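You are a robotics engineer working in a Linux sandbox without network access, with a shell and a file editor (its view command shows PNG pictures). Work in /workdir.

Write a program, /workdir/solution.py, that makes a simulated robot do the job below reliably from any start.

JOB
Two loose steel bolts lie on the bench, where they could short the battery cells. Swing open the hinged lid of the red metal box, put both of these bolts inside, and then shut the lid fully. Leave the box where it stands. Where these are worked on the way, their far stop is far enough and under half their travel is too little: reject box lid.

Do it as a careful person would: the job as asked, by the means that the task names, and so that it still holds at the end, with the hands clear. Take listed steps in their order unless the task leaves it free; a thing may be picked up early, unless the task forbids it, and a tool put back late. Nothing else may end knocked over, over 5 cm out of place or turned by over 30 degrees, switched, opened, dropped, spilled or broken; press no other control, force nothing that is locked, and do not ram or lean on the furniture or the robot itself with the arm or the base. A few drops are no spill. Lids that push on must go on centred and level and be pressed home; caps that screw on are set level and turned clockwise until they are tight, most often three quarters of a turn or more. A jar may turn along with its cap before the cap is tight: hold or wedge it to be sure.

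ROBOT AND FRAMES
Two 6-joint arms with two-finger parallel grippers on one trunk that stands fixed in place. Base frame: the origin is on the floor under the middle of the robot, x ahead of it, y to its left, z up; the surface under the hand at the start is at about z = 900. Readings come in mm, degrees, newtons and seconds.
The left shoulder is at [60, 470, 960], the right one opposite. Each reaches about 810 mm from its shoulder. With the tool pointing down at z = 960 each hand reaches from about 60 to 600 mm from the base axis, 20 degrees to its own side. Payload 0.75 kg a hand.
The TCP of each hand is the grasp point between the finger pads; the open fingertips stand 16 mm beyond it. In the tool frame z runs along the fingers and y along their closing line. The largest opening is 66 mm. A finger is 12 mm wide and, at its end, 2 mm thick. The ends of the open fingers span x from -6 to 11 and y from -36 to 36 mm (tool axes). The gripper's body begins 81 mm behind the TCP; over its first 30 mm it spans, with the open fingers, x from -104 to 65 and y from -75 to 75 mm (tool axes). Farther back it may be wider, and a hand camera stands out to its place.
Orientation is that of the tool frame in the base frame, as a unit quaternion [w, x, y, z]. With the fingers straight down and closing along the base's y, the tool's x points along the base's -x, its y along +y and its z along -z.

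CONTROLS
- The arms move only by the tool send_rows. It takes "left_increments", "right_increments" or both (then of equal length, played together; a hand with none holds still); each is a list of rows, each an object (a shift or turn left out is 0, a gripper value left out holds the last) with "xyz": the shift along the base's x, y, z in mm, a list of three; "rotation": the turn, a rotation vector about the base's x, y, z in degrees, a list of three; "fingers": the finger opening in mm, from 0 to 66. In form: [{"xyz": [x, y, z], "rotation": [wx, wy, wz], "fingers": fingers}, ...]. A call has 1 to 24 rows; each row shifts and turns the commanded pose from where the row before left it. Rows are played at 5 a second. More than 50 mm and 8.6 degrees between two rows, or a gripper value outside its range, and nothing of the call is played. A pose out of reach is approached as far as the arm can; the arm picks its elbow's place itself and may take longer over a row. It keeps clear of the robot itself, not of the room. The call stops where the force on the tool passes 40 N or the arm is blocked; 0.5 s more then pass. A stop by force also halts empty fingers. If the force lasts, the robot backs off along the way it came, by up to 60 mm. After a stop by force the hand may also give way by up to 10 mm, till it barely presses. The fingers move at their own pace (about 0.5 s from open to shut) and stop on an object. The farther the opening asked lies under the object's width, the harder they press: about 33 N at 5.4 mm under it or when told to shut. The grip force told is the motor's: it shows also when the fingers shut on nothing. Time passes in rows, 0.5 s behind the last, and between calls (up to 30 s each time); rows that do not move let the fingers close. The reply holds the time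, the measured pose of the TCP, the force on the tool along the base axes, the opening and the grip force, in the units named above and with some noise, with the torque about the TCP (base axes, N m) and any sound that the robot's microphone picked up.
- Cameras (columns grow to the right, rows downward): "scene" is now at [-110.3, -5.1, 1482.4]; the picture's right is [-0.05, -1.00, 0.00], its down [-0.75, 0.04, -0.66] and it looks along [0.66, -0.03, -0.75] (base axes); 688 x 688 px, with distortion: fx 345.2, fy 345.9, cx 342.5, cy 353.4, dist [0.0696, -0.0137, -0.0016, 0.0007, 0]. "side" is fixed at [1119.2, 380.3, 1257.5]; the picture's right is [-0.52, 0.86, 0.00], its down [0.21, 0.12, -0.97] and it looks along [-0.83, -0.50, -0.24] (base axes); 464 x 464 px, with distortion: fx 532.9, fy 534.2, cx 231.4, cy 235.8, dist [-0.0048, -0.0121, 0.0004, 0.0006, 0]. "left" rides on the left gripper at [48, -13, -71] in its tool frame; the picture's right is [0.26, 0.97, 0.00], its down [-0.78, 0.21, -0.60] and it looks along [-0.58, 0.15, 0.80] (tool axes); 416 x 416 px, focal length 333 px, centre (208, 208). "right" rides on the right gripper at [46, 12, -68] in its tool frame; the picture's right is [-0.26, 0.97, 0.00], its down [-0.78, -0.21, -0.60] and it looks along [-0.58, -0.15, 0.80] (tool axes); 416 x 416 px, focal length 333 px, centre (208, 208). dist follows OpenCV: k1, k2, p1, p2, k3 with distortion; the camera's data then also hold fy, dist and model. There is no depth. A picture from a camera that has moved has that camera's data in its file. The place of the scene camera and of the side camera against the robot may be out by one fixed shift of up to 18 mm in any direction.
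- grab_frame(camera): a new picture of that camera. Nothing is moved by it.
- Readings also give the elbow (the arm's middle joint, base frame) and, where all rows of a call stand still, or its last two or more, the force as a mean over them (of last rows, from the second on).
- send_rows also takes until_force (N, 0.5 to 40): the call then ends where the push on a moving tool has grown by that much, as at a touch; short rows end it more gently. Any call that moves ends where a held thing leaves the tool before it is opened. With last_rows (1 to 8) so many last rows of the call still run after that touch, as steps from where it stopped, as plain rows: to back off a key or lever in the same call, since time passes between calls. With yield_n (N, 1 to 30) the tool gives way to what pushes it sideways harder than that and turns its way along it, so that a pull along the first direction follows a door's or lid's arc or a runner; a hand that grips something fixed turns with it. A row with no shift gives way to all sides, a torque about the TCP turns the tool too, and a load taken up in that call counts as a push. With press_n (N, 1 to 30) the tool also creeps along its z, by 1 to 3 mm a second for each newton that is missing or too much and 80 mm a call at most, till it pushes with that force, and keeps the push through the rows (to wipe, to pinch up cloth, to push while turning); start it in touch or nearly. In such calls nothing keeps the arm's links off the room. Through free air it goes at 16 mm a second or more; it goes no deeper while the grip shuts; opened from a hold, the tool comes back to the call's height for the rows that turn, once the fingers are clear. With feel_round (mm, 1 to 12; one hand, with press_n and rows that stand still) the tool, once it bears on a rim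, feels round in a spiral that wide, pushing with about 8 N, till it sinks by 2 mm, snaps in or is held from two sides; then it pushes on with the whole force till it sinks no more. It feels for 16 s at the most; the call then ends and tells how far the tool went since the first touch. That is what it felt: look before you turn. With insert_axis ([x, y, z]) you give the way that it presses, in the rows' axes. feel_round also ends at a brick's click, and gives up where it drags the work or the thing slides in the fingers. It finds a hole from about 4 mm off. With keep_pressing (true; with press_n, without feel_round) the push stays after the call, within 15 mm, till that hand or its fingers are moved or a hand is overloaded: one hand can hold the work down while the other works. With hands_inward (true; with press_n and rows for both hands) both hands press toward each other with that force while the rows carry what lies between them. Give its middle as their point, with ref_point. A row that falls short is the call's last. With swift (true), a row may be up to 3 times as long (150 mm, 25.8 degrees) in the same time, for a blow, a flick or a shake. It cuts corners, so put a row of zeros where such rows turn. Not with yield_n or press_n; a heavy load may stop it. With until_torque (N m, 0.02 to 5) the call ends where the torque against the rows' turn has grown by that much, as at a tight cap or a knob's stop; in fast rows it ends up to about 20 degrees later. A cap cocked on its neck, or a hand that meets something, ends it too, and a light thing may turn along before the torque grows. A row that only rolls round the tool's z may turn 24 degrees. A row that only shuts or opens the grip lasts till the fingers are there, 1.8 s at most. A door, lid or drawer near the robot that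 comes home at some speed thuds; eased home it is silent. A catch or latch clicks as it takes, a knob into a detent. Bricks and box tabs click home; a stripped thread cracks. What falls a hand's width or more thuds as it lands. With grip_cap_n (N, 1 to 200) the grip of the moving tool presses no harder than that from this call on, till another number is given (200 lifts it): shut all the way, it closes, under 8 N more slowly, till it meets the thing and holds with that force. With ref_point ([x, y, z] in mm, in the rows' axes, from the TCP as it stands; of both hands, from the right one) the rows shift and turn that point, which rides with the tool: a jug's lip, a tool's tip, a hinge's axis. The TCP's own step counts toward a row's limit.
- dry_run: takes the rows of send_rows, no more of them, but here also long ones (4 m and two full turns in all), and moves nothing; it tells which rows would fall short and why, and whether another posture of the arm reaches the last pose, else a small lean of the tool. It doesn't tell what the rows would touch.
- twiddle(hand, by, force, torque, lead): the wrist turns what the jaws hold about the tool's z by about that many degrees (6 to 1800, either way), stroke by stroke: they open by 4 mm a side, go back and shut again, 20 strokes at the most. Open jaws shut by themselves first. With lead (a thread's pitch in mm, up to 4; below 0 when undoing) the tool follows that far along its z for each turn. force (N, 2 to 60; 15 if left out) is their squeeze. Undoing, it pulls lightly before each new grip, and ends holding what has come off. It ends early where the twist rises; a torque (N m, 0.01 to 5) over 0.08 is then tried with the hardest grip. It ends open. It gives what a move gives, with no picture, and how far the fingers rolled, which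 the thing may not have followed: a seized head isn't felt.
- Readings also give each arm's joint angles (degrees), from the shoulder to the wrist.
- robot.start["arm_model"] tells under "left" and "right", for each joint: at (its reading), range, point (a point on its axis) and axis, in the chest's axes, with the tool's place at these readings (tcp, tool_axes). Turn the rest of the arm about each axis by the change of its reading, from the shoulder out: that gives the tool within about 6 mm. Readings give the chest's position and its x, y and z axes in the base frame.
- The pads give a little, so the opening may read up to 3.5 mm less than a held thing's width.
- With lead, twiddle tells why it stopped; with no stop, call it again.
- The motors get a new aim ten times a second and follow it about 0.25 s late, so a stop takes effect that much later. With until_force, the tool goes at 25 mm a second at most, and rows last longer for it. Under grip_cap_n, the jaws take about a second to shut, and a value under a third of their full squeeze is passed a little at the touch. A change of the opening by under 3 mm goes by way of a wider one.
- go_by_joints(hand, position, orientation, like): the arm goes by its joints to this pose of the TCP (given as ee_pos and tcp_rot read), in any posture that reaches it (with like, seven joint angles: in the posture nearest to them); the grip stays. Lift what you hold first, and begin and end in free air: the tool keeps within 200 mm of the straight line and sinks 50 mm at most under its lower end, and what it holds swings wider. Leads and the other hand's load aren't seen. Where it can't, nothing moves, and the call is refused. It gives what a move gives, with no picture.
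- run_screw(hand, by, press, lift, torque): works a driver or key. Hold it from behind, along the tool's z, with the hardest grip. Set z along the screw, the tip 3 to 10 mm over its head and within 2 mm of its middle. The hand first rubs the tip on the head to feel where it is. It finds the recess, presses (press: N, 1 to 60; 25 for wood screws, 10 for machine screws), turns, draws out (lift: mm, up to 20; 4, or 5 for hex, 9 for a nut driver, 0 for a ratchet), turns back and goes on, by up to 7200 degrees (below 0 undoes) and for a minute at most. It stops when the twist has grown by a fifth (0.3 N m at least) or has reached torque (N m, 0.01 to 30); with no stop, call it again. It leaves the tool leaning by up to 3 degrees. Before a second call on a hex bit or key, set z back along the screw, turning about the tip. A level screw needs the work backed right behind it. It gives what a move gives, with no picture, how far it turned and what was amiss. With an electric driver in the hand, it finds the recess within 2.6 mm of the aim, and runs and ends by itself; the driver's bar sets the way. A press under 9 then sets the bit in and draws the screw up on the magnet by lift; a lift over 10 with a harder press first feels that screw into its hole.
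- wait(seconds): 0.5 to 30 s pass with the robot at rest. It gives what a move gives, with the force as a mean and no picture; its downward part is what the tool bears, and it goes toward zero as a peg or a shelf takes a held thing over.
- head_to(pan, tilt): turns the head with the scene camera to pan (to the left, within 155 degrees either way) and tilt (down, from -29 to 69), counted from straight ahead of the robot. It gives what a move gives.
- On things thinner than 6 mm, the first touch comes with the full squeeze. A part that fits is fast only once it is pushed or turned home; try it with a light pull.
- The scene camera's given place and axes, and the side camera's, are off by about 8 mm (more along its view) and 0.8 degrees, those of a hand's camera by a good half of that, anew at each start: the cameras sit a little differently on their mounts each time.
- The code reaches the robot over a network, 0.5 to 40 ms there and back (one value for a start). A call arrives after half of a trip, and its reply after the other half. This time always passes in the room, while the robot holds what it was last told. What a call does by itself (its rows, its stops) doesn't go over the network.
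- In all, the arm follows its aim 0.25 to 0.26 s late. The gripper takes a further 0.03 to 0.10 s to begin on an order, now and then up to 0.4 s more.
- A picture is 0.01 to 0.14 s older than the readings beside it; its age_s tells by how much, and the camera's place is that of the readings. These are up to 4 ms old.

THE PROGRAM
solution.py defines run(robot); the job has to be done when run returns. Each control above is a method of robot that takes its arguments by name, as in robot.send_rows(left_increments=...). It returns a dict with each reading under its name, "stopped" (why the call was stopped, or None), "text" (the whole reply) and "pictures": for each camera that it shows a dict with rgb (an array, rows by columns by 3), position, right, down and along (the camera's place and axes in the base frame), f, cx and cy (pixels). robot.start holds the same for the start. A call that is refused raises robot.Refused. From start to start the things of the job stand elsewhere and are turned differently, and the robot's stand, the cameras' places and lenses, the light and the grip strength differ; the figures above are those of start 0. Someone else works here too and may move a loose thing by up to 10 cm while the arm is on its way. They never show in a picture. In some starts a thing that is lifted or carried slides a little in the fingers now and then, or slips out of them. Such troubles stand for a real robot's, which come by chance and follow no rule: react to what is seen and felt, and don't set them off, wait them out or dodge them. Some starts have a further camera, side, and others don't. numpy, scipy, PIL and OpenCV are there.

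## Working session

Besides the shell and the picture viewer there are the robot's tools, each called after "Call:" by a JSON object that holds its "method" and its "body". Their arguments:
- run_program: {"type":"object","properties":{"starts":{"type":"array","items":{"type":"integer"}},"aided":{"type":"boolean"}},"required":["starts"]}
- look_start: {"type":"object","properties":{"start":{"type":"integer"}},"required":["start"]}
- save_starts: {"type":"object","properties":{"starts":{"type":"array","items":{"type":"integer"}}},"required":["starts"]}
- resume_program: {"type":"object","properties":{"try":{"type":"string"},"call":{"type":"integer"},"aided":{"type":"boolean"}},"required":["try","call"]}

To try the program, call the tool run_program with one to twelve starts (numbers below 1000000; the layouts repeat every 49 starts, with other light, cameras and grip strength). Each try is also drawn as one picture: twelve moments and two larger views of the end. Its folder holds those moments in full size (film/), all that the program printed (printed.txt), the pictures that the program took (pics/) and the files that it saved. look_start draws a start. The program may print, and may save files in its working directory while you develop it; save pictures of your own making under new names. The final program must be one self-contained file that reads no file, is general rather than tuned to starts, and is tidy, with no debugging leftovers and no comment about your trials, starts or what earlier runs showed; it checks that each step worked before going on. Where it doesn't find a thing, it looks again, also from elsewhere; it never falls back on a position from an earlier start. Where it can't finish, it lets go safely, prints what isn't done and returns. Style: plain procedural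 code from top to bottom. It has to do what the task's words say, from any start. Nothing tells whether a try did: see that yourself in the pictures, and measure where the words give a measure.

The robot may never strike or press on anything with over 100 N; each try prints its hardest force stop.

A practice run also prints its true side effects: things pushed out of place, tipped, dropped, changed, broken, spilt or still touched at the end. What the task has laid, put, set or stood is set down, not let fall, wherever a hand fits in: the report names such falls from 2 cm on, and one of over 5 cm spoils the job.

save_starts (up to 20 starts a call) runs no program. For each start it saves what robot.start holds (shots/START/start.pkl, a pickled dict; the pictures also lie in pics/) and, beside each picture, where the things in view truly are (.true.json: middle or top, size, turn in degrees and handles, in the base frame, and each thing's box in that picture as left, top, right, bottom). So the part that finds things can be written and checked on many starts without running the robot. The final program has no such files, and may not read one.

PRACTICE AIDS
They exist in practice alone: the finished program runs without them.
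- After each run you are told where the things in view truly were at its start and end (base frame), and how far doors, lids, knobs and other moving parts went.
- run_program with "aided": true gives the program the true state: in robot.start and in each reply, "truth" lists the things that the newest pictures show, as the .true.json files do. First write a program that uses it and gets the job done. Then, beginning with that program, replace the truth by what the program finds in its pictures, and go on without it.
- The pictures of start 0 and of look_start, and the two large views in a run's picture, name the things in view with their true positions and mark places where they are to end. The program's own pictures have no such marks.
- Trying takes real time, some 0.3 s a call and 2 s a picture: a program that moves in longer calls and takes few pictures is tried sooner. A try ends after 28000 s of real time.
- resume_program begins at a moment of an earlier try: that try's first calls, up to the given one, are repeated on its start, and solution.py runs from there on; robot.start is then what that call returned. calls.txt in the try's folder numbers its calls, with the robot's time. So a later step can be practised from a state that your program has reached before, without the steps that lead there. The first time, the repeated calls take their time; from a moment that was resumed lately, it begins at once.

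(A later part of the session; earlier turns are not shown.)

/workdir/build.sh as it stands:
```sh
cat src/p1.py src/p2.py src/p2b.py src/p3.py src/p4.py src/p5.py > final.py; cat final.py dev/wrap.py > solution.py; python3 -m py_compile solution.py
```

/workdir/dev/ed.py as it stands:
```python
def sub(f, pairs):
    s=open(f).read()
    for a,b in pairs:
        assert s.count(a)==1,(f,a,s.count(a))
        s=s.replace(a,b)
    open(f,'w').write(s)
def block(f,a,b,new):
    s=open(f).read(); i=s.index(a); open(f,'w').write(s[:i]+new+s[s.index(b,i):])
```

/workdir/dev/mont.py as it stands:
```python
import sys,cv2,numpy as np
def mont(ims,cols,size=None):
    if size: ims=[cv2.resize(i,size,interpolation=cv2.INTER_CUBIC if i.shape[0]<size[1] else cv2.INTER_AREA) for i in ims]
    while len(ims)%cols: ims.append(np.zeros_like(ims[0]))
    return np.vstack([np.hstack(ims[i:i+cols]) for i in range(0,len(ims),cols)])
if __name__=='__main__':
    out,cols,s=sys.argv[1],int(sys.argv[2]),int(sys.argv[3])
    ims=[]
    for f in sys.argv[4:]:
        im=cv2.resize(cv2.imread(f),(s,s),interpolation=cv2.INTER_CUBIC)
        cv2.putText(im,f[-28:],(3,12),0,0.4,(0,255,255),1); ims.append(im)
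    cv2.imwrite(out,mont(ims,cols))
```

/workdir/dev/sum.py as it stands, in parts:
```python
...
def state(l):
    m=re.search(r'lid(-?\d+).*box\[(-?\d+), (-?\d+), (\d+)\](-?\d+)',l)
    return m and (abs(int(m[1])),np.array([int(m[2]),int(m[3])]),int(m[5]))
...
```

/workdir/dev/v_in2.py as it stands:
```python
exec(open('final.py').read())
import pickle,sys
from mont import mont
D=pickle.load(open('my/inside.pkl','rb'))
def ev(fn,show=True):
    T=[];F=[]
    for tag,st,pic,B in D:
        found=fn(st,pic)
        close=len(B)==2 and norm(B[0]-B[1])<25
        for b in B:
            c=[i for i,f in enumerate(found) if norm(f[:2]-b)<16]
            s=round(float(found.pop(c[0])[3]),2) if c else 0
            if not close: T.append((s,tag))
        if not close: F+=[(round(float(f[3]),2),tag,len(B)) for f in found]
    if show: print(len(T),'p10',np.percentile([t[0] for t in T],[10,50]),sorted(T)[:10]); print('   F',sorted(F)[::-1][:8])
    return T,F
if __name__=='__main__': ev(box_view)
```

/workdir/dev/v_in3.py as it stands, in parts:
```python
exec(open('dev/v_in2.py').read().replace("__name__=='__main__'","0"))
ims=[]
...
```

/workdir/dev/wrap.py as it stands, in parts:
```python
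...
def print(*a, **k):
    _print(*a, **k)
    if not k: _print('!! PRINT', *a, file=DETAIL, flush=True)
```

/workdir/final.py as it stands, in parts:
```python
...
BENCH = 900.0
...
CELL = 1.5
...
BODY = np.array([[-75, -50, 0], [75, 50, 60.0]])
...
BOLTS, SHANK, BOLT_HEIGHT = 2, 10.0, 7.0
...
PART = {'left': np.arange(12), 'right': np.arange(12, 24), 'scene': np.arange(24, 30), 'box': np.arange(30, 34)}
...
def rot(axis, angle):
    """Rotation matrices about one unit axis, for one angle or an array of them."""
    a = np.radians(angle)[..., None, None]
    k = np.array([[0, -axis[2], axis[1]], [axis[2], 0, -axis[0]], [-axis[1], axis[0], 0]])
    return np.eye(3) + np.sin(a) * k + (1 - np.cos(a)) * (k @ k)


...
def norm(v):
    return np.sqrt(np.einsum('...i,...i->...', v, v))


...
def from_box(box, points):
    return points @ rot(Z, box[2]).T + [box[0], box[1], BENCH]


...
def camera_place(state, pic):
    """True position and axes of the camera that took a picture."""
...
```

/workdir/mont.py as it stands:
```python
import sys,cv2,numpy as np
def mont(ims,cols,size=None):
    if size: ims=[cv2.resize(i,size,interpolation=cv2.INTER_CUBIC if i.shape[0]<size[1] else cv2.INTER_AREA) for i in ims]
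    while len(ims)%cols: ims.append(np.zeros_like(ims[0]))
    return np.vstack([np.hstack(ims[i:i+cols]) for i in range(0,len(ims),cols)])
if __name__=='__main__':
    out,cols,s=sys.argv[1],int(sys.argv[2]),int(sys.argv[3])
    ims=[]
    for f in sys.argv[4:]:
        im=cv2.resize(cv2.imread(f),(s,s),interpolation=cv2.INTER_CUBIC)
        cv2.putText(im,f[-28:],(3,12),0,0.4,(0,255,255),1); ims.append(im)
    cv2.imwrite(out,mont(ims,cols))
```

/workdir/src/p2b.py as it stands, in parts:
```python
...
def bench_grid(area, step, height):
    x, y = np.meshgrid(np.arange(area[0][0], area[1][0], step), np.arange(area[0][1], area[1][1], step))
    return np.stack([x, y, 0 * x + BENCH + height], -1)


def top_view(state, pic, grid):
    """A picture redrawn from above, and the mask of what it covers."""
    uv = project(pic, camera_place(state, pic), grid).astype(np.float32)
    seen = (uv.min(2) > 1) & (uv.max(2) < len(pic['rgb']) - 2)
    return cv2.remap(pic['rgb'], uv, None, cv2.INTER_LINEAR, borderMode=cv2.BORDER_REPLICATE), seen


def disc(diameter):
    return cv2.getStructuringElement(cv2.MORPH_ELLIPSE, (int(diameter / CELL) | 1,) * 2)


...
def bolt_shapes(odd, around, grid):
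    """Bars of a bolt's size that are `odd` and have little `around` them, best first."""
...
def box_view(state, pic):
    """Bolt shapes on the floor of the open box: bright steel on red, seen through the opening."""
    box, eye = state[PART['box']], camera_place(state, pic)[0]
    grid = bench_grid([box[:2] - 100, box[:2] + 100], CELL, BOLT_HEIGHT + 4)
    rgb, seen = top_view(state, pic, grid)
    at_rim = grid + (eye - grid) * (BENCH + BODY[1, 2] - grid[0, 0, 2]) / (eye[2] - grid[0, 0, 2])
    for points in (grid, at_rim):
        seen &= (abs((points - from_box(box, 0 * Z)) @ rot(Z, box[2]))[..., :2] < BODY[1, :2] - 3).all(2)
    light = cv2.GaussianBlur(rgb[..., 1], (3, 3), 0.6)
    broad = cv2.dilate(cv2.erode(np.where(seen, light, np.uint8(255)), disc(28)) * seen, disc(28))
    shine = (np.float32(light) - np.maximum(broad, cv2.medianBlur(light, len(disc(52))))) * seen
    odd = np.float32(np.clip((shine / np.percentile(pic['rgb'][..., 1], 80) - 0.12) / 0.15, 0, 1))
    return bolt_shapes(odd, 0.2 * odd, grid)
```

View /workdir/my/in.png

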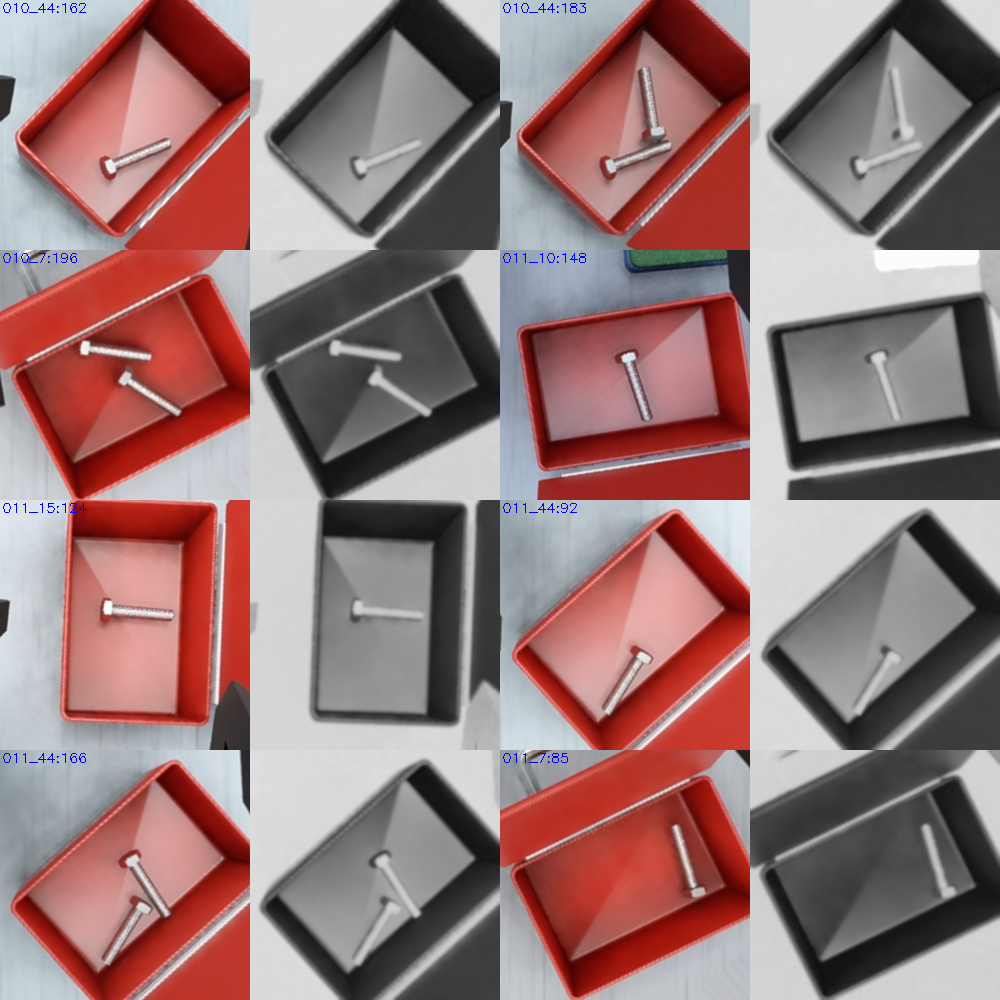

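```bash
cd /workdir && cat > dev/t_in4.py <<'EOF'
exec(open('dev/v_in2.py').read().replace("__name__=='__main__'","0"))
def mk(kind,a,b,around,d=28):
    def bv(state,pic):
        box, eye = state[PART['box']], camera_place(state, pic)[0]
        grid = bench_grid([box[:2] - 100, box[:2] + 100], CELL, BOLT_HEIGHT + 4)
        rgb, seen = top_view(state, pic, grid)
        at_rim = grid + (eye - grid) * (BENCH + BODY[1, 2] - grid[0, 0, 2]) / (eye[2] - grid[0, 0, 2])
        for points in (grid, at_rim):
            seen &= (abs((points - from_box(box, 0 * Z)) @ rot(Z, box[2]))[..., :2] < BODY[1, :2] - 3).all(2)
        pale = np.float32((rgb[..., 1] + 3.0) / (rgb[..., 0] + 6.0))
        ground = cv2.dilate(cv2.erode(np.where(seen, cv2.blur(pale,(3,3)), np.float32(0.9)), disc(d)) * seen, disc(d))
        if kind>=2:
            ground=np.maximum(ground, cv2.medianBlur(np.uint8(np.clip(pale*200,0,255)), len(disc(52)))/200)
        x = (pale-ground) if kind%2==0 else (pale-ground)/np.maximum(1-ground,0.2)
        odd = np.float32(np.clip((x - a) / b, 0, 1)*seen)
        return bolt_shapes(odd, around * odd, grid)
    return bv
for cfg in [(0,0.08,0.1,0.2),(1,0.25,0.25,0.2),(1,0.3,0.2,0.2),(2,0.06,0.1,0.2),(3,0.2,0.2,0.2),(3,0.25,0.2,0.2),(3,0.3,0.15,0.2)]:
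    print(cfg); ev(mk(*cfg))
EOF
python3 dev/t_in4.py
```

```text
(0, 0.08, 0.1, 0.2)
103 p10 [0.56 0.71] [(0, '011_14:129'), (0, '011_14:84'), (0, '011_5:86'), (0, '013_12:91'), (0, '016_68:134'), (0.4, '011_44:166'), (0.48, '010_44:162'), (0.52, '016_68:134'), (0.53, '010_44:183'), (0.55, '011_10:148')]
   F [(0.75, '016_57:124', 2), (0.71, '016_57:111', 2), (0.67, '016_69:106', 1), (0.66, '016_68:134', 2), (0.65, '016_69:125', 1), (0.65, '013_12:91', 1), (0.64, '016_69:58', 0), (0.63, '016_69:85', 1)]
(1, 0.25, 0.25, 0.2)
103 p10 [0.582 0.69 ] [(0.3, '010_44:183'), (0.34, '011_44:166'), (0.52, '010_44:162'), (0.52, '016_68:134'), (0.54, '011_14:84'), (0.56, '011_14:129'), (0.57, '011_10:148'), (0.57, '016_68:82'), (0.58, '011_10:177'), (0.58, '011_14:112')]
   F [(0.57, '010_44:183', 2), (0.48, '016_68:103', 1), (0.46, '010_44:162', 1), (0.45, '016_68:58', 0), (0.45, '016_62:84', 1), (0.43, '016_68:134', 2), (0.42, '016_68:82', 1), (0.42, '016_62:61', 0)]
(1, 0.3, 0.2, 0.2)
103 p10 [0.58 0.68] [(0.26, '010_44:183'), (0.33, '011_44:166'), (0.52, '010_44:162'), (0.52, '016_68:134'), (0.53, '011_14:84'), (0.55, '016_68:82'), (0.56, '011_10:148'), (0.56, '011_14:129'), (0.57, '011_14:112'), (0.57, '011_14:153')]
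   F [(0.51, '010_44:183', 2), (0.43, '016_68:103', 1), (0.43, '016_62:84', 1), (0.42, '016_68:58', 0), (0.41, '016_68:134', 2), (0.39, '016_68:82', 1), (0.38, '016_62:61', 0), (0.35, '010_44:162', 1)]
(2, 0.06, 0.1, 0.2)
103 p10 [0.584 0.72 ] [(0, '010_44:183'), (0.47, '010_44:162'), (0.48, '010_44:183'), (0.51, '016_68:134'), (0.56, '011_44:166'), (0.57, '011_10:148'), (0.57, '011_15:124'), (0.57, '011_5:86'), (0.57, '016_68:82'), (0.58, '011_10:177')]
   F [(0.68, '016_69:106', 1), (0.67, '016_69:58', 0), (0.66, '016_69:125', 1), (0.64, '010_7:165', 1), (0.63, '016_69:85', 1), (0.62, '011_7:61', 0), (0.61, '010_7:68', 0), (0.61, '010_7:196', 2)]
(3, 0.2, 0.2, 0.2)
103 p10 [0.61 0.71] [(0, '010_44:183'), (0.42, '010_3:102'), (0.52, '016_68:134'), (0.53, '010_44:183'), (0.54, '010_44:162'), (0.57, '016_68:134'), (0.57, '016_68:82'), (0.6, '011_10:148'), (0.6, '011_44:166'), (0.6, '016_68:103')]
   F [(0.65, '010_44:183', 2), (0.51, '016_68:58', 0), (0.51, '016_68:103', 1), (0.5, '016_68:134', 2), (0.48, '016_68:82', 1), (0.44, '016_69:106', 1), (0.42, '016_69:125', 1), (0.4, '016_69:58', 0)]
(3, 0.25, 0.2, 0.2)
103 p10 [0.582 0.68 ] [(0.34, '010_44:183'), (0.41, '010_3:102'), (0.5, '016_68:134'), (0.53, '010_44:162'), (0.55, '016_68:134'), (0.56, '016_68:82'), (0.57, '011_14:153'), (0.57, '011_14:84'), (0.58, '011_10:148'), (0.58, '011_44:166')]
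   F [(0.4, '016_68:134', 2), (0.39, '010_44:183', 2), (0.38, '016_68:58', 0), (0.36, '016_68:82', 1), (0.36, '016_68:103', 1), (0.35, '016_69:106', 1), (0.34, '016_69:125', 1), (0.33, '011_7:61', 0)]
(3, 0.3, 0.15, 0.2)
103 p10 [0.57 0.67] [(0.34, '010_44:183'), (0.4, '010_3:102'), (0.5, '016_68:134'), (0.52, '010_44:162'), (0.54, '016_68:134'), (0.55, '016_68:82'), (0.56, '011_10:148'), (0.56, '011_14:153'), (0.56, '011_14:84'), (0.57, '011_14:129')]
   F [(0.32, '016_68:58', 0), (0.31, '016_69:125', 1), (0.31, '016_68:134', 2), (0.3, '016_68:82', 1), (0.29, '010_44:183', 2), (0.28, '016_69:106', 1), (0.28, '011_7:134', 2), (0.28, '010_7:196', 2)]
```

```bash
cd /workdir && cat > dev/t_in5.py <<'EOF'
exec(open('dev/v_in2.py').read().replace("__name__=='__main__'","0"))
def mk(med,a,b,around,floor=0.0,norm_=True,d=28):
    def bv(state,pic):
        box, eye = state[PART['box']], camera_place(state, pic)[0]
        grid = bench_grid([box[:2] - 100, box[:2] + 100], CELL, BOLT_HEIGHT + 4)
        rgb, seen = top_view(state, pic, grid)
        at_rim = grid + (eye - grid) * (BENCH + BODY[1, 2] - grid[0, 0, 2]) / (eye[2] - grid[0, 0, 2])
        for points in (grid, at_rim):
            seen &= (abs((points - from_box(box, 0 * Z)) @ rot(Z, box[2]))[..., :2] < BODY[1, :2] - 3).all(2)
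        full=pic['rgb']; w=np.median(full[full[..., 2] >= np.percentile(full[..., 2], 75)], 0)
        pale = np.float32((rgb[..., 1] + 3.0) / (rgb[..., 0] + 6.0) * (w[0]/w[1] if norm_ else 1))
        ground = cv2.dilate(cv2.erode(np.where(seen, cv2.blur(pale,(3,3)), np.float32(0.9)), disc(d)) * seen, disc(d))
        if med:
            ground=np.maximum(ground, cv2.medianBlur(np.uint8(np.clip(pale*200,0,255)), len(disc(52)))/200)
        ground=np.clip(ground,floor,0.8)
        x = (pale-ground)/(1-ground)
        odd = np.float32(np.clip((x - a) / b, 0, 1)*seen)
        return bolt_shapes(odd, around * odd, grid)
    return bv
for n in (False,True):
  for cfg in [(1,0.3,0.15,0.2),(0,0.2,0.15,0.2,0.5),(0,0.15,0.15,0.2,0.55),(0,0.2,0.1,0.2,0.5),(1,0.2,0.15,0.2,0.5),(1,0.15,0.15,0.2,0.5),(1,0.2,0.15,0.2,0.45)]:
    print(n,cfg); ev(mk(*cfg,norm_=n))
EOF
python3 dev/t_in5.py | cut -c1-260
```

```text
False (1, 0.3, 0.15, 0.2)
103 p10 [0.57 0.67] [(0.34, '010_44:183'), (0.4, '010_3:102'), (0.5, '016_68:134'), (0.52, '010_44:162'), (0.54, '016_68:134'), (0.55, '016_68:82'), (0.56, '011_10:148'), (0.56, '011_14:153'), (0.56, '011_14:84'), (0.57, '011_14:129')]
   F [(0.32, '016_68:58', 0), (0.31, '016_69:125', 1), (0.31, '016_68:134', 2), (0.3, '016_68:82', 1), (0.29, '010_44:183', 2), (0.28, '016_69:106', 1), (0.28, '011_7:134', 2), (0.28, '010_7:196', 2)]
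False (0, 0.2, 0.15, 0.2, 0.5)
103 p10 [0.62 0.7 ] [(0, '010_44:183'), (0, '010_44:183'), (0.38, '011_44:166'), (0.43, '016_57:124'), (0.44, '010_3:102'), (0.54, '010_44:162'), (0.54, '016_68:134'), (0.6, '016_68:134'), (0.61, '011_14:129'), (0.62, '011_10:148')]
   F [(0.88, '010_44:162', 1), (0.87, '010_44:183', 2), (0.76, '016_57:124', 2), (0.74, '010_44:183', 2), (0.67, '016_68:134', 2), (0.66, '010_44:183', 2), (0.64, '016_68:103', 1), (0.63, '016_68:103', 1)]
False (0, 0.15, 0.15, 0.2, 0.55)
103 p10 [0.592 0.71 ] [(0, '010_44:183'), (0, '010_44:183'), (0.38, '011_44:166'), (0.42, '010_3:102'), (0.45, '016_57:124'), (0.49, '016_50:123'), (0.56, '013_21:151'), (0.56, '016_68:134'), (0.57, '010_44:162'), (0.59, '013_21:106')]
   F [(0.94, '010_44:162', 1), (0.9, '010_44:183', 2), (0.89, '016_68:134', 2), (0.8, '016_68:103', 1), (0.8, '010_44:183', 2), (0.79, '011_11:115', 1), (0.78, '013_21:151', 1), (0.77, '016_57:124', 2)]
False (0, 0.2, 0.1, 0.2, 0.5)
103 p10 [0.62 0.72] [(0, '010_44:183'), (0, '010_44:183'), (0.38, '011_44:166'), (0.42, '016_57:124'), (0.55, '016_68:134'), (0.56, '010_44:162'), (0.56, '013_21:151'), (0.6, '010_3:102'), (0.6, '016_68:134'), (0.61, '011_14:129')]
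   F [(0.94, '010_44:162', 1), (0.9, '010_44:183', 2), (0.86, '016_68:134', 2), (0.84, '016_57:124', 2), (0.81, '016_68:103', 1), (0.79, '010_44:183', 2), (0.77, '016_57:111', 2), (0.75, '011_11:115', 1)]
False (1, 0.2, 0.15, 0.2, 0.5)
103 p10 [0.62 0.7 ] [(0, '010_44:183'), (0.42, '010_3:102'), (0.52, '016_68:134'), (0.53, '010_44:183'), (0.55, '010_44:162'), (0.58, '016_68:134'), (0.58, '016_68:82'), (0.6, '016_68:103'), (0.61, '011_10:148'), (0.61, '011_44:166')]
   F [(0.66, '010_44:183', 2), (0.56, '016_68:103', 1), (0.55, '016_68:58', 0), (0.51, '016_68:134', 2), (0.48, '016_68:82', 1), (0.41, '016_68:103', 1), (0.41, '016_50:78', 0), (0.4, '016_57:60', 0)]
False (1, 0.15, 0.15, 0.2, 0.5)
103 p10 [0.632 0.73 ] [(0, '010_44:183'), (0.24, '010_44:183'), (0.38, '011_44:166'), (0.53, '016_68:134'), (0.54, '010_44:162'), (0.6, '016_68:134'), (0.61, '010_3:102'), (0.62, '011_10:148'), (0.63, '011_10:177'), (0.63, '011_14:129')]
   F [(0.72, '010_44:183', 2), (0.71, '016_68:103', 1), (0.69, '016_68:58', 0), (0.62, '016_68:134', 2), (0.62, '016_68:103', 1), (0.56, '016_50:78', 0), (0.55, '010_44:183', 2), (0.54, '016_68:82', 1)]
False (1, 0.2, 0.15, 0.2, 0.45)
103 p10 [0.62 0.72] [(0, '010_44:183'), (0.42, '010_3:102'), (0.52, '016_68:134'), (0.53, '010_44:183'), (0.55, '010_44:162'), (0.58, '016_68:134'), (0.58, '016_68:82'), (0.6, '016_68:103'), (0.61, '011_10:148'), (0.61, '011_44:166')]
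   F [(0.67, '010_44:183', 2), (0.57, '016_68:103', 1), (0.56, '016_68:58', 0), (0.53, '016_68:134', 2), (0.49, '016_68:82', 1), (0.42, '016_50:78', 0), (0.41, '016_68:103', 1), (0.4, '016_57:60', 0)]
True (1, 0.3, 0.15, 0.2)
103 p10 [0.54 0.64] [(0.32, '010_44:183'), (0.4, '010_3:102'), (0.46, '010_44:162'), (0.47, '016_68:134'), (0.51, '016_68:134'), (0.51, '016_68:82'), (0.52, '011_10:148'), (0.52, '011_10:177'), (0.54, '011_14:153'), (0.54, '011_14:84')]
   F [(0.28, '016_69:125', 1), (0.26, '016_69:106', 1), (0.26, '010_7:165', 1), (0.25, '011_7:134', 2), (0.25, '010_7:196', 2), (0.25, '010_44:183', 2), (0.24, '011_7:61', 0), (0.24, '010_7:91', 0)]
True (0, 0.2, 0.15, 0.2, 0.5)
103 p10 [0.61 0.69] [(0.35, '011_44:166'), (0.42, '010_44:183'), (0.43, '010_3:102'), (0.53, '016_68:134'), (0.58, '010_44:162'), (0.58, '011_10:148'), (0.58, '016_68:134'), (0.6, '011_10:177'), (0.6, '011_5:86'), (0.61, '011_14:129')]
   F [(0.7, '010_44:183', 2), (0.52, '016_68:103', 1), (0.49, '016_68:58', 0), (0.48, '016_68:134', 2), (0.44, '016_68:82', 1), (0.42, '016_68:103', 1), (0.41, '016_57:124', 2), (0.38, '016_53:83', 1)]
True (0, 0.15, 0.15, 0.2, 0.55)
103 p10 [0.62 0.69] [(0, '010_44:183'), (0, '010_44:183'), (0.37, '011_44:166'), (0.4, '010_3:102'), (0.5, '010_44:162'), (0.54, '016_68:134'), (0.58, '016_68:134'), (0.59, '013_31:138'), (0.61, '011_10:148'), (0.62, '010_7:196')]
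   F [(0.82, '010_44:183', 2), (0.8, '010_44:162', 1), (0.74, '010_44:183', 2), (0.68, '016_68:134', 2), (0.66, '010_44:183', 2), (0.58, '016_68:58', 0), (0.57, '016_68:103', 1), (0.49, '016_67:62', 0)]
True (0, 0.2, 0.1, 0.2, 0.5)
103 p10 [0.612 0.7  ] [(0, '010_44:183'), (0.36, '011_44:166'), (0.43, '016_57:124'), (0.44, '010_3:102'), (0.49, '010_44:162'), (0.54, '016_68:134'), (0.59, '016_68:134'), (0.61, '011_10:148'), (0.61, '011_10:177'), (0.61, '011_5:86')]
   F [(0.79, '010_44:183', 2), (0.74, '010_44:162', 1), (0.71, '010_44:183', 2), (0.69, '016_57:124', 2), (0.61, '016_68:103', 1), (0.57, '016_68:103', 1), (0.56, '016_68:134', 2), (0.54, '016_53:83', 1)]
True (1, 0.2, 0.15, 0.2, 0.5)
103 p10 [0.6  0.68] [(0.34, '010_44:183'), (0.41, '010_3:102'), (0.51, '016_68:134'), (0.53, '010_44:162'), (0.56, '016_68:134'), (0.56, '016_68:82'), (0.57, '016_68:103'), (0.58, '011_10:148'), (0.59, '011_10:177'), (0.59, '011_44:166')]
   F [(0.43, '016_68:103', 1), (0.41, '016_68:134', 2), (0.4, '016_68:58', 0), (0.38, '016_68:82', 1), (0.35, '010_44:183', 2), (0.31, '016_57:60', 0), (0.29, '016_57:86', 1), (0.25, '016_50:78', 0)]
True (1, 0.15, 0.15, 0.2, 0.5)
103 p10 [0.62 0.7 ] [(0, '010_44:183'), (0.43, '010_3:102'), (0.52, '016_68:134'), (0.53, '010_44:183'), (0.54, '010_44:162'), (0.58, '016_68:134'), (0.59, '016_68:82'), (0.6, '016_68:103'), (0.61, '011_10:148'), (0.61, '011_44:166')]
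   F [(0.66, '010_44:183', 2), (0.58, '016_68:103', 1), (0.57, '016_68:58', 0), (0.52, '016_68:134', 2), (0.49, '016_68:82', 1), (0.45, '016_68:103', 1), (0.43, '016_50:78', 0), (0.41, '016_57:60', 0)]
True (1, 0.2, 0.15, 0.2, 0.45)
103 p10 [0.6  0.69] [(0.34, '010_44:183'), (0.42, '010_3:102'), (0.51, '016_68:134'), (0.53, '010_44:162'), (0.56, '016_68:134'), (0.57, '016_68:82'), (0.58, '011_10:148'), (0.59, '011_10:177'), (0.59, '011_44:166'), (0.59, '016_68:103')]
   F [(0.44, '016_68:103', 1), (0.43, '016_68:58', 0), (0.42, '016_68:134', 2), (0.39, '016_68:82', 1), (0.36, '010_44:183', 2), (0.32, '016_57:60', 0), (0.3, '016_50:78', 0), (0.3, '016_50:101', 1)]
```

```bash
cd /workdir && cat > /tmp/e.py <<'EOF'
exec(open('dev/ed.py').read())
sub('src/p2b.py',[('''    light = cv2.GaussianBlur(rgb[..., 1], (3, 3), 0.6)
    broad = cv2.dilate(cv2.erode(np.where(seen, light, np.uint8(255)), disc(28)) * seen, disc(28))
    shine = (np.float32(light) - np.maximum(broad, cv2.medianBlur(light, len(disc(52))))) * seen
    odd = np.float32(np.clip((shine / np.percentile(pic['rgb'][..., 1], 80) - 0.12) / 0.15, 0, 1))
''','''    pale = np.uint8(np.minimum(100 * (rgb[..., 1] + 3.0) / (rgb[..., 0] + 6.0), 100))
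    broad = cv2.dilate(cv2.erode(np.where(seen, cv2.blur(pale, (3, 3)), np.uint8(100)), disc(28)) * seen, disc(28))
    floor = np.minimum(np.float32(np.maximum(broad, cv2.medianBlur(pale, len(disc(52))))), 80)
    odd = np.clip(((pale - floor) / (100 - floor) - 0.3) / 0.15, 0, 1) * seen
'''),('bright steel on red, seen','grey steel on red, seen')])
EOF
python3 /tmp/e.py && bash build.sh && python3 dev/v_in2.py && python3 - <<'EOF'
exec(open('dev/v_in2.py').read().replace("__name__=='__main__'","0"))
for tag,st,pic,B in D:
    if len(B)==2 and norm(B[0]-B[1])<25: print(tag, round(norm(B[0]-B[1])), [round(float(b[3]),2) for b in box_view(st,pic)])
EOF
```

```text
103 p10 [0.57 0.66] [(0.34, '010_44:183'), (0.4, '010_3:102'), (0.49, '016_68:134'), (0.52, '010_44:162'), (0.54, '016_68:134'), (0.54, '016_68:82'), (0.55, '011_14:153'), (0.55, '011_14:84'), (0.56, '011_10:148'), (0.57, '011_14:129')]
   F [(0.3, '016_69:125', 1), (0.3, '016_68:58', 0), (0.3, '016_68:134', 2), (0.29, '016_68:82', 1), (0.29, '010_44:183', 2), (0.28, '016_69:106', 1), (0.28, '010_7:165', 1), (0.27, '011_7:134', 2)]
009_9:156 24 [0.85, 0.51, 0.11, 0.01]
009_9:159 24 [0.88, 0.34, 0.08, 0.05]
009_9:174 24 [0.88, 0.54, 0.02]
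009_9:188 24 [0.87, 0.54, 0.02]
010_16:148 4 [0.91, 0.06, 0.04]
010_16:151 4 [0.91, 0.04, -0.0]
010_16:154 4 [0.95, 0.07, 0.02]
010_41:142 5 [0.8, 0.36, 0.0, -0.0]
010_41:145 5 [0.81, 0.37, 0.03, 0.03]
010_41:148 5 [0.8, 0.43, 0.06]
010_45:120 24 [0.73, 0.71, 0.09]
011_0:166 16 [0.74, 0.7]
011_10:202 10 [0.66, 0.15, 0.12, 0.04]
011_10:205 10 [0.6, 0.11, 0.09, 0.05]
011_10:208 10 [0.62, 0.13, 0.04, 0.02]
011_11:145 16 [0.75, 0.71, 0.05]
011_15:153 17 [0.68, 0.61, 0.03]
011_17:141 17 [0.84, 0.74, 0.04]
011_22:162 20 [0.69, 0.4, 0.03]
011_5:136 23 [0.58, 0.58, 0.06, 0.04]
013_12:121 14 [0.6, 0.22, 0.05, 0.04]
013_12:124 14 [0.59, 0.26, 0.11, 0.05]
013_12:127 14 [0.66, 0.28, 0.04, 0.03]
013_34:172 21 [0.78, 0.34, 0.08, 0.06]
013_34:175 21 [0.78, 0.36, 0.08, 0.06]
013_34:178 21 [0.84, 0.41, 0.08, 0.04]
013_38:184 20 [0.68, 0.68]
013_39:168 19 [0.68, 0.67, 0.05]
013_43:110 13 [0.77, 0.43, 0.09]
016_53:111 11 [0.75, 0.17, 0.07, 0.03]
016_53:114 11 [0.74, 0.1, 0.08, 0.04]
016_53:118 11 [0.71, 0.09, 0.08, 0.03]
016_55:137 3 [0.9, 0.24, 0.02, 0.0]
016_55:140 3 [0.87, 0.24, 0.03, 0.01]
016_55:143 3 [0.9, 0.29]
016_62:110 23 [0.75, 0.64, 0.1]
016_67:113 19 [0.65, 0.57, 0.04]
```

Call:
{"method": "run_program", "body": {"starts": [72,73,74,75,76,77,78,79,81]}}

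```text
start 72: the program ran to its end; ended at 444 s after 170 calls; force stops 0; side effects: none; picture: runs/017_start72/film.png
truly, at the start (base frame, mm): reject box lid middle [487.0, -120.0, 965.0], turned to -0.0 degrees (shut 0.0, open 105.0); bolt middle [640.0, 210.0, 909.0], turned -42.0 degrees; reject box middle [486.0, -117.0, 930.0], turned 16.0 degrees; bolt middle [414.0, 25.0, 909.0], turned 86.0 degrees; bench scale tare button middle [544.0, -695.0, 919.0], slid to -0.0 (shut 0.0, open 2.0)
truly, at the end (base frame, mm): reject box lid middle [482.0, -116.0, 965.0], turned to -0.0 degrees (shut 0.0, open 105.0); bolt middle [510.0, -111.0, 913.0], turned 110.0 degrees; reject box middle [481.0, -114.0, 930.0], turned 17.0 degrees; bolt middle [481.0, -116.0, 911.0], turned -72.0 degrees; start button middle [650.0, -503.0, 955.0], slid to -0.0 (shut 0.0, open 4.0); bench scale tare button middle [544.0, -695.0, 919.0], slid to -0.0 (shut 0.0, open 2.0); mode dial middle [660.0, -435.0, 962.0], turned to -0.0 degrees (shut -55.0, open 55.0); cleaning sponge middle [575.0, -265.0, 916.0]; air valve middle [652.0, 600.0, 954.0], turned to 0.0 degrees (shut 90.0, open 0.0); upper bench drawer middle [395.0, 400.0, 745.0], slid to 0.0 (shut 0.0, open 290.0); bench scale middle [630.0, -640.0, 909.0], turned -90.0 degrees
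truly, parts that move: reject box lid turns from 0 (shut) to 105 (open) degrees: -0 at the start, -0 to 105 on the way, -0 at the end; bench scale tare button slides from 0 (shut) to 2 (open) mm: -0 at the start, -0 to -0 on the way, -0 at the end; upper bench drawer slides from 0 (shut) to 290 (open) mm: 0 at the start, 0 to 0 on the way, 0 at the end; start button slides from 0 (shut) to 4 (open) mm: -0 at the start, -0 to -0 on the way, -0 at the end; mode dial turns from -55 (shut) to 55 (open) degrees: -0 at the start, -0 to -0 on the way, -0 at the end; analyser power switch turns from 9 (shut) to -9 (open) degrees: 9 at the start, 9 to 9 on the way, 9 at the end; contact arm turns from 0 (shut) to 108 (open) degrees: 108 at the start, 108 to 108 on the way, 108 at the end; air valve turns from 90 (shut) to 0 (open) degrees: 0 at the start, 0 to 0 on the way, 0 at the end
Both bolts are in the box and the lid is shut.
NOTES  cpu 66

start 73: the program ran to its end; ended at 464 s after 169 calls; force stops 0; side effects: none; picture: runs/017_start73/film.png
truly, at the start (base frame, mm): reject box lid middle [534.0, 1.0, 965.0], turned to -0.0 degrees (shut 0.0, open 105.0); bolt middle [544.0, 114.0, 909.0], turned 36.0 degrees; reject box middle [535.0, -1.0, 930.0], turned -154.0 degrees; bolt middle [552.0, 214.0, 909.0], turned 98.0 degrees; bench scale tare button middle [544.0, -645.0, 919.0], slid to -0.0 (shut 0.0, open 2.0); bench scale middle [630.0, -590.0, 909.0], turned -90.0 degrees
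truly, at the end (base frame, mm): reject box lid middle [534.0, -7.0, 965.0], turned to -0.0 degrees (shut 0.0, open 105.0); bolt middle [540.0, -25.0, 913.0], turned -66.0 degrees; reject box middle [536.0, -9.0, 930.0], turned -155.0 degrees; bolt middle [519.0, -36.0, 910.0], turned -70.0 degrees; start button middle [650.0, -453.0, 955.0], slid to -0.0 (shut 0.0, open 4.0); mode dial middle [660.0, -385.0, 962.0], turned to -0.0 degrees (shut -55.0, open 55.0); upper bench drawer middle [395.0, 450.0, 745.0], slid to 0.0 (shut 0.0, open 290.0); bench scale middle [630.0, -590.0, 909.0], turned -90.0 degrees; cleaning sponge middle [575.0, -215.0, 916.0]; air valve middle [652.0, 650.0, 954.0], turned to 0.0 degrees (shut 90.0, open 0.0)
truly, parts that move: reject box lid turns from 0 (shut) to 105 (open) degrees: -0 at the start, -0 to 105 on the way, -0 at the end; bench scale tare button slides from 0 (shut) to 2 (open) mm: -0 at the start, -0 to -0 on the way, -0 at the end; upper bench drawer slides from 0 (shut) to 290 (open) mm: 0 at the start, 0 to 0 on the way, 0 at the end; air valve turns from 90 (shut) to 0 (open) degrees: 0 at the start, 0 to 0 on the way, 0 at the end; start button slides from 0 (shut) to 4 (open) mm: -0 at the start, -0 to -0 on the way, -0 at the end; mode dial turns from -55 (shut) to 55 (open) degrees: -0 at the start, -0 to -0 on the way, -0 at the end; analyser power switch turns from 9 (shut) to -9 (open) degrees: 9 at the start, 9 to 9 on the way, 9 at the end; contact arm turns from 0 (shut) to 108 (open) degrees: 108 at the start, 108 to 108 on the way, 108 at the end
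Trouble: the fingers missed the bolt.
Trouble: the bolt slipped out.
Both bolts are in the box and the lid is shut.
NOTES  cpu 103

start 74: the program ran to its end; ended at 357 s after 150 calls; force stops 1, the hardest at 40 N; side effects: none; picture: runs/017_start74/film.png
truly, at the start (base frame, mm): reject box lid middle [404.0, -41.0, 965.0], turned to -0.0 degrees (shut 0.0, open 105.0); bolt middle [534.0, 194.0, 909.0], turned -144.0 degrees; reject box middle [401.0, -40.0, 930.0], turned 76.0 degrees; bolt middle [401.0, 193.0, 909.0], turned -84.0 degrees; cleaning sponge middle [575.0, -315.0, 916.0]; mode dial middle [660.0, -485.0, 962.0], turned to -0.0 degrees (shut -55.0, open 55.0); start button middle [650.0, -553.0, 955.0], slid to -0.0 (shut 0.0, open 4.0); bench scale tare button middle [544.0, -745.0, 919.0], slid to -0.0 (shut 0.0, open 2.0); contact arm middle [726.0, -400.0, 1075.0], turned to 108.0 degrees (shut 0.0, open 108.0)
truly, at the end (base frame, mm): reject box lid middle [401.0, -36.0, 965.0], turned to -0.0 degrees (shut 0.0, open 105.0); bolt middle [402.0, -42.0, 922.0], turned -165.0 degrees; reject box middle [398.0, -35.0, 930.0], turned 76.0 degrees; bolt middle [405.0, -49.0, 913.0], turned -21.0 degrees; cleaning sponge middle [575.0, -315.0, 916.0]; mode dial middle [660.0, -485.0, 962.0], turned to -0.0 degrees (shut -55.0, open 55.0); start button middle [650.0, -553.0, 955.0], slid to -0.0 (shut 0.0, open 4.0); air valve middle [652.0, 550.0, 954.0], turned to 0.0 degrees (shut 90.0, open 0.0); contact arm middle [726.0, -400.0, 1075.0], turned to 108.0 degrees (shut 0.0, open 108.0); bench scale tare button middle [544.0, -745.0, 919.0], slid to -0.0 (shut 0.0, open 2.0); upper bench drawer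 middle [395.0, 350.0, 745.0], slid to 0.0 (shut 0.0, open 290.0); cell analyser middle [685.0, -470.0, 961.0], turned -90.0 degrees
truly, parts that move: reject box lid turns from 0 (shut) to 105 (open) degrees: -0 at the start, -0 to 105 on the way, -0 at the end; mode dial turns from -55 (shut) to 55 (open) degrees: -0 at the start, -0 to -0 on the way, -0 at the end; start button slides from 0 (shut) to 4 (open) mm: -0 at the start, -0 to -0 on the way, -0 at the end; bench scale tare button slides from 0 (shut) to 2 (open) mm: -0 at the start, -0 to -0 on the way, -0 at the end; contact arm turns from 0 (shut) to 108 (open) degrees: 108 at the start, 108 to 108 on the way, 108 at the end; air valve turns from 90 (shut) to 0 (open) degrees: 0 at the start, 0 to 0 on the way, 0 at the end; upper bench drawer slides from 0 (shut) to 290 (open) mm: 0 at the start, 0 to 0 on the way, 0 at the end; analyser power switch turns from 9 (shut) to -9 (open) degrees: 9 at the start, 9 to 9 on the way, 9 at the end
Both bolts are in the box and the lid is shut.
NOTES STOP 74 row 1 (left hand): the force on the tool passed i cpu 63

start 75: the program ran to its end; ended at 409 s after 153 calls; force stops 0; side effects: none; picture: runs/017_start75/film.png
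truly, at the start (base frame, mm): reject box lid middle [561.0, 17.0, 965.0], turned to -0.0 degrees (shut 0.0, open 105.0); bolt middle [410.0, 177.0, 909.0], turned -8.0 degrees; reject box middle [562.0, 14.0, 930.0], turned -162.0 degrees; bolt middle [431.0, 46.0, 909.0], turned 25.0 degrees; cleaning sponge middle [575.0, -265.0, 916.0]
truly, at the end (base frame, mm): reject box lid middle [561.0, 13.0, 965.0], turned to -0.0 degrees (shut 0.0, open 105.0); bolt middle [558.0, -21.0, 918.0], turned 29.0 degrees; reject box middle [562.0, 10.0, 930.0], turned -163.0 degrees; bolt middle [572.0, 2.0, 913.0], turned -72.0 degrees; start button middle [650.0, -503.0, 955.0], slid to -0.0 (shut 0.0, open 4.0); mode dial middle [660.0, -435.0, 962.0], turned to -0.0 degrees (shut -55.0, open 55.0); cleaning sponge middle [575.0, -265.0, 916.0]; air valve middle [652.0, 600.0, 954.0], turned to 0.0 degrees (shut 90.0, open 0.0); upper bench drawer middle [395.0, 400.0, 745.0], slid to 0.0 (shut 0.0, open 290.0)
truly, parts that move: reject box lid turns from 0 (shut) to 105 (open) degrees: -0 at the start, -0 to 105 on the way, -0 at the end; air valve turns from 90 (shut) to 0 (open) degrees: 0 at the start, 0 to 0 on the way, 0 at the end; upper bench drawer slides from 0 (shut) to 290 (open) mm: 0 at the start, 0 to 0 on the way, 0 at the end; start button slides from 0 (shut) to 4 (open) mm: -0 at the start, -0 to -0 on the way, -0 at the end; mode dial turns from -55 (shut) to 55 (open) degrees: -0 at the start, -0 to -0 on the way, -0 at the end; contact arm turns from 0 (shut) to 108 (open) degrees: 108 at the start, 108 to 108 on the way, 108 at the end; analyser power switch turns from 9 (shut) to -9 (open) degrees: 9 at the start, 9 to 9 on the way, 9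 at the end; spray bottle trigger turns from 0 (shut) to 20 (open) degrees: -0 at the start, -0 to -0 on the way, -0 at the end
Both bolts are in the box and the lid is shut.
NOTES  cpu 97

start 76: the program ran to its end; ended at 386 s after 152 calls; force stops 0; side effects: none; picture: runs/017_start76/film.png
truly, at the start (base frame, mm): reject box lid middle [535.0, -155.0, 965.0], turned to -0.0 degrees (shut 0.0, open 105.0); bolt middle [445.0, 117.0, 909.0], turned 86.0 degrees; reject box middle [535.0, -152.0, 930.0], turned 6.0 degrees; bolt middle [556.0, 82.0, 909.0], turned 73.0 degrees; bench scale tare button middle [544.0, -745.0, 919.0], slid to -0.0 (shut 0.0, open 2.0)
truly, at the end (base frame, mm): reject box lid middle [535.0, -154.0, 965.0], turned to -0.0 degrees (shut 0.0, open 105.0); bolt middle [556.0, -143.0, 913.0], turned 71.0 degrees; reject box middle [535.0, -151.0, 930.0], turned 6.0 degrees; bolt middle [520.0, -160.0, 913.0], turned -84.0 degrees; cleaning sponge middle [575.0, -315.0, 916.0]; mode dial middle [660.0, -485.0, 962.0], turned to -0.0 degrees (shut -55.0, open 55.0); start button middle [650.0, -553.0, 955.0], slid to -0.0 (shut 0.0, open 4.0); air valve middle [652.0, 550.0, 954.0], turned to 0.0 degrees (shut 90.0, open 0.0); bench scale tare button middle [544.0, -745.0, 919.0], slid to -0.0 (shut 0.0, open 2.0); contact arm middle [726.0, -400.0, 1075.0], turned to 108.0 degrees (shut 0.0, open 108.0); upper bench drawer middle [395.0, 350.0, 745.0], slid to 0.0 (shut 0.0, open 290.0)
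truly, parts that move: reject box lid turns from 0 (shut) to 105 (open) degrees: -0 at the start, -0 to 105 on the way, -0 at the end; bench scale tare button slides from 0 (shut) to 2 (open) mm: -0 at the start, -0 to -0 on the way, -0 at the end; upper bench drawer slides from 0 (shut) to 290 (open) mm: 0 at the start, 0 to 0 on the way, 0 at the end; mode dial turns from -55 (shut) to 55 (open) degrees: -0 at the start, -0 to -0 on the way, -0 at the end; start button slides from 0 (shut) to 4 (open) mm: -0 at the start, -0 to -0 on the way, -0 at the end; contact arm turns from 0 (shut) to 108 (open) degrees: 108 at the start, 108 to 108 on the way, 108 at the end; air valve turns from 90 (shut) to 0 (open) degrees: 0 at the start, 0 to 0 on the way, 0 at the end; spray bottle trigger turns from 0 (shut) to 20 (open) degrees: -0 at the start, -0 to -0 on the way, -0 at the end
Both bolts are in the box and the lid is shut.
NOTES  cpu 73

start 77: the program ran to its end; ended at 693 s after 297 calls; force stops 0; side effects: none; picture: runs/017_start77/film.png
truly, at the start (base frame, mm): reject box lid middle [528.0, -44.0, 965.0], turned to -0.0 degrees (shut 0.0, open 105.0); bolt middle [571.0, 95.0, 909.0], turned 88.0 degrees; reject box middle [530.0, -46.0, 930.0], turned -125.0 degrees; bolt middle [332.0, 114.0, 909.0], turned -2.0 degrees
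truly, at the end (base frame, mm): reject box lid middle [526.0, -46.0, 965.0], turned to -0.0 degrees (shut 0.0, open 105.0); bolt middle [539.0, -31.0, 910.0], turned 139.0 degrees; reject box middle [528.0, -48.0, 930.0], turned -125.0 degrees; bolt middle [524.0, -53.0, 909.0], turned 142.0 degrees; bench scale tare button middle [594.0, -695.0, 919.0], slid to -0.0 (shut 0.0, open 2.0); upper bench drawer middle [445.0, 400.0, 745.0], slid to 0.0 (shut 0.0, open 290.0)
truly, parts that move: reject box lid turns from 0 (shut) to 105 (open) degrees: -0 at the start, -0 to 105 on the way, -0 at the end; upper bench drawer slides from 0 (shut) to 290 (open) mm: 0 at the start, 0 to 0 on the way, 0 at the end; start button slides from 0 (shut) to 4 (open) mm: -0 at the start, -0 to -0 on the way, -0 at the end; contact arm turns from 0 (shut) to 108 (open) degrees: 108 at the start, 108 to 108 on the way, 108 at the end; mode dial turns from -55 (shut) to 55 (open) degrees: -0 at the start, -0 to -0 on the way, -0 at the end; analyser power switch turns from 9 (shut) to -9 (open) degrees: 9 at the start, 9 to 9 on the way, 9 at the end; spray bottle trigger turns from 0 (shut) to 20 (open) degrees: -0 at the start, -0 to -0 on the way, -0 at the end; air valve turns from 90 (shut) to 0 (open) degrees: 0 at the start, 0 to 0 on the way, 0 at the end
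Trouble: the bolt slipped out.
Trouble: the fingers missed the bolt.
Trouble: the right hand has lost its hold.
Both bolts are in the box and the lid is shut.
NOTES STOP 72 row 1 (left hand): the held thing left the tool; ; STOP 226 row 10 (right hand): the held thing left the tool cpu 109

start 78: the program ran to its end; ended at 509 s after 191 calls; force stops 0; side effects: none; picture: runs/017_start78/film.png
truly, at the start (base frame, mm): reject box lid middle [484.0, -104.0, 965.0], turned to -0.0 degrees (shut 0.0, open 105.0); bolt middle [513.0, 78.0, 909.0], turned 117.0 degrees; reject box middle [482.0, -106.0, 930.0], turned 133.0 degrees; bolt middle [346.0, 118.0, 909.0], turned -168.0 degrees; cleaning sponge middle [575.0, -265.0, 916.0]; air valve middle [652.0, 600.0, 954.0], turned to 0.0 degrees (shut 90.0, open 0.0); upper bench drawer middle [395.0, 400.0, 745.0], slid to 0.0 (shut 0.0, open 290.0)
truly, at the end (base frame, mm): reject box lid middle [474.0, -108.0, 965.0], turned to -0.0 degrees (shut 0.0, open 105.0); bolt middle [493.0, -124.0, 913.0], turned 41.0 degrees; reject box middle [472.0, -110.0, 930.0], turned 135.0 degrees; bolt middle [464.0, -105.0, 913.0], turned 75.0 degrees; start button middle [650.0, -503.0, 955.0], slid to -0.0 (shut 0.0, open 4.0); bench scale tare button middle [544.0, -695.0, 919.0], slid to -0.0 (shut 0.0, open 2.0); mode dial middle [660.0, -435.0, 962.0], turned to -0.0 degrees (shut -55.0, open 55.0); cleaning sponge middle [575.0, -265.0, 916.0]; air valve middle [652.0, 600.0, 954.0], turned to 0.0 degrees (shut 90.0, open 0.0); upper bench drawer middle [395.0, 400.0, 745.0], slid to 0.0 (shut 0.0, open 290.0); bench scale middle [630.0, -640.0, 909.0], turned -90.0 degrees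; contact arm middle [726.0, -350.0, 1075.0], turned to 108.0 degrees (shut 0.0, open 108.0)
truly, parts that move: reject box lid turns from 0 (shut) to 105 (open) degrees: -0 at the start, -0 to 105 on the way, -0 at the end; air valve turns from 90 (shut) to 0 (open) degrees: 0 at the start, 0 to 0 on the way, 0 at the end; upper bench drawer slides from 0 (shut) to 290 (open) mm: 0 at the start, 0 to 0 on the way, 0 at the end; start button slides from 0 (shut) to 4 (open) mm: -0 at the start, -0 to -0 on the way, -0 at the end; bench scale tare button slides from 0 (shut) to 2 (open) mm: -0 at the start, -0 to -0 on the way, -0 at the end; mode dial turns from -55 (shut) to 55 (open) degrees: -0 at the start, -0 to -0 on the way, -0 at the end; contact arm turns from 0 (shut) to 108 (open) degrees: 108 at the start, 108 to 108 on the way, 108 at the end; analyser power switch turns from 9 (shut) to -9 (open) degrees: 9 at the start, 9 to 9 on the way, 9 at the end
Trouble: the fingers missed the bolt.
Both bolts are in the box and the lid is shut.
NOTES  cpu 118

start 79: the program ran to its end; ended at 350 s after 135 calls; force stops 0; side effects: none; picture: runs/017_start79/film.png
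truly, at the start (base frame, mm): reject box lid middle [599.0, -174.0, 965.0], turned to -0.0 degrees (shut 0.0, open 105.0); bolt middle [471.0, 43.0, 909.0], turned -36.0 degrees; reject box middle [601.0, -172.0, 930.0], turned -61.0 degrees; bolt middle [420.0, -107.0, 909.0], turned 34.0 degrees; air valve middle [652.0, 450.0, 954.0], turned to 0.0 degrees (shut 90.0, open 0.0); cleaning sponge middle [575.0, -415.0, 916.0]
truly, at the end (base frame, mm): reject box lid middle [600.0, -173.0, 965.0], turned to -0.0 degrees (shut 0.0, open 105.0); bolt middle [595.0, -152.0, 912.0], turned -141.0 degrees; reject box middle [603.0, -171.0, 930.0], turned -61.0 degrees; bolt middle [606.0, -176.0, 912.0], turned -162.0 degrees; cleaning sponge middle [575.0, -415.0, 916.0]; air valve middle [652.0, 450.0, 954.0], turned to 0.0 degrees (shut 90.0, open 0.0); mode dial middle [660.0, -585.0, 962.0], turned to -0.0 degrees (shut -55.0, open 55.0); contact arm middle [726.0, -500.0, 1075.0], turned to 108.0 degrees (shut 0.0, open 108.0); start button middle [650.0, -653.0, 955.0], slid to -0.0 (shut 0.0, open 4.0)
truly, parts that move: reject box lid turns from 0 (shut) to 105 (open) degrees: -0 at the start, -0 to 105 on the way, -0 at the end; air valve turns from 90 (shut) to 0 (open) degrees: 0 at the start, 0 to 0 on the way, 0 at the end; mode dial turns from -55 (shut) to 55 (open) degrees: -0 at the start, -0 to -0 on the way, -0 at the end; contact arm turns from 0 (shut) to 108 (open) degrees: 108 at the start, 108 to 108 on the way, 108 at the end; start button slides from 0 (shut) to 4 (open) mm: -0 at the start, -0 to -0 on the way, -0 at the end; spray bottle trigger turns from 0 (shut) to 20 (open) degrees: -0 at the start, -0 to -0 on the way,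 -0 at the end; analyser power switch turns from 9 (shut) to -9 (open) degrees: 9 at the start, 9 to 9 on the way, 9 at the end; upper bench drawer slides from 0 (shut) to 290 (open) mm: 0 at the start, 0 to 0 on the way, 0 at the end
Both bolts are in the box and the lid is shut.
NOTES  cpu 61

start 81: the program ran to its end; ended at 473 s after 175 calls; force stops 0; side effects: none; picture: runs/017_start81/film.png
truly, at the start (base frame, mm): reject box lid middle [540.0, -52.0, 965.0], turned to -0.0 degrees (shut 0.0, open 105.0); bolt middle [509.0, 171.0, 909.0], turned 81.0 degrees; reject box middle [541.0, -54.0, 930.0], turned -159.0 degrees; bolt middle [447.0, 211.0, 909.0], turned -115.0 degrees; cleaning sponge middle [575.0, -265.0, 916.0]
truly, at the end (base frame, mm): reject box lid middle [535.0, -57.0, 965.0], turned to -0.0 degrees (shut 0.0, open 105.0); bolt middle [565.0, -46.0, 913.0], turned 98.0 degrees; reject box middle [536.0, -60.0, 930.0], turned -158.0 degrees; bolt middle [541.0, -52.0, 913.0], turned 108.0 degrees; start button middle [650.0, -503.0, 955.0], slid to -0.0 (shut 0.0, open 4.0); bench scale tare button middle [544.0, -695.0, 919.0], slid to -0.0 (shut 0.0, open 2.0); mode dial middle [660.0, -435.0, 962.0], turned to -0.0 degrees (shut -55.0, open 55.0); cleaning sponge middle [575.0, -265.0, 916.0]; upper bench drawer middle [395.0, 400.0, 745.0], slid to 0.0 (shut 0.0, open 290.0); air valve middle [652.0, 600.0, 954.0], turned to 0.0 degrees (shut 90.0, open 0.0); bench scale middle [630.0, -640.0, 909.0], turned -90.0 degrees
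truly, parts that move: reject box lid turns from 0 (shut) to 105 (open) degrees: -0 at the start, -0 to 105 on the way, -0 at the end; upper bench drawer slides from 0 (shut) to 290 (open) mm: 0 at the start, 0 to 0 on the way, 0 at the end; mode dial turns from -55 (shut) to 55 (open) degrees: -0 at the start, -0 to -0 on the way, -0 at the end; analyser power switch turns from 9 (shut) to -9 (open) degrees: 9 at the start, 9 to 9 on the way, 9 at the end; start button slides from 0 (shut) to 4 (open) mm: -0 at the start, -0 to -0 on the way, -0 at the end; bench scale tare button slides from 0 (shut) to 2 (open) mm: -0 at the start, -0 to -0 on the way, -0 at the end; air valve turns from 90 (shut) to 0 (open) degrees: 0 at the start, 0 to 0 on the way, 0 at the end; contact arm turns from 0 (shut) to 108 (open) degrees: 108 at the start, 108 to 108 on the way, 108 at the end
Both bolts are in the box and the lid is shut.
NOTES  cpu 101
```

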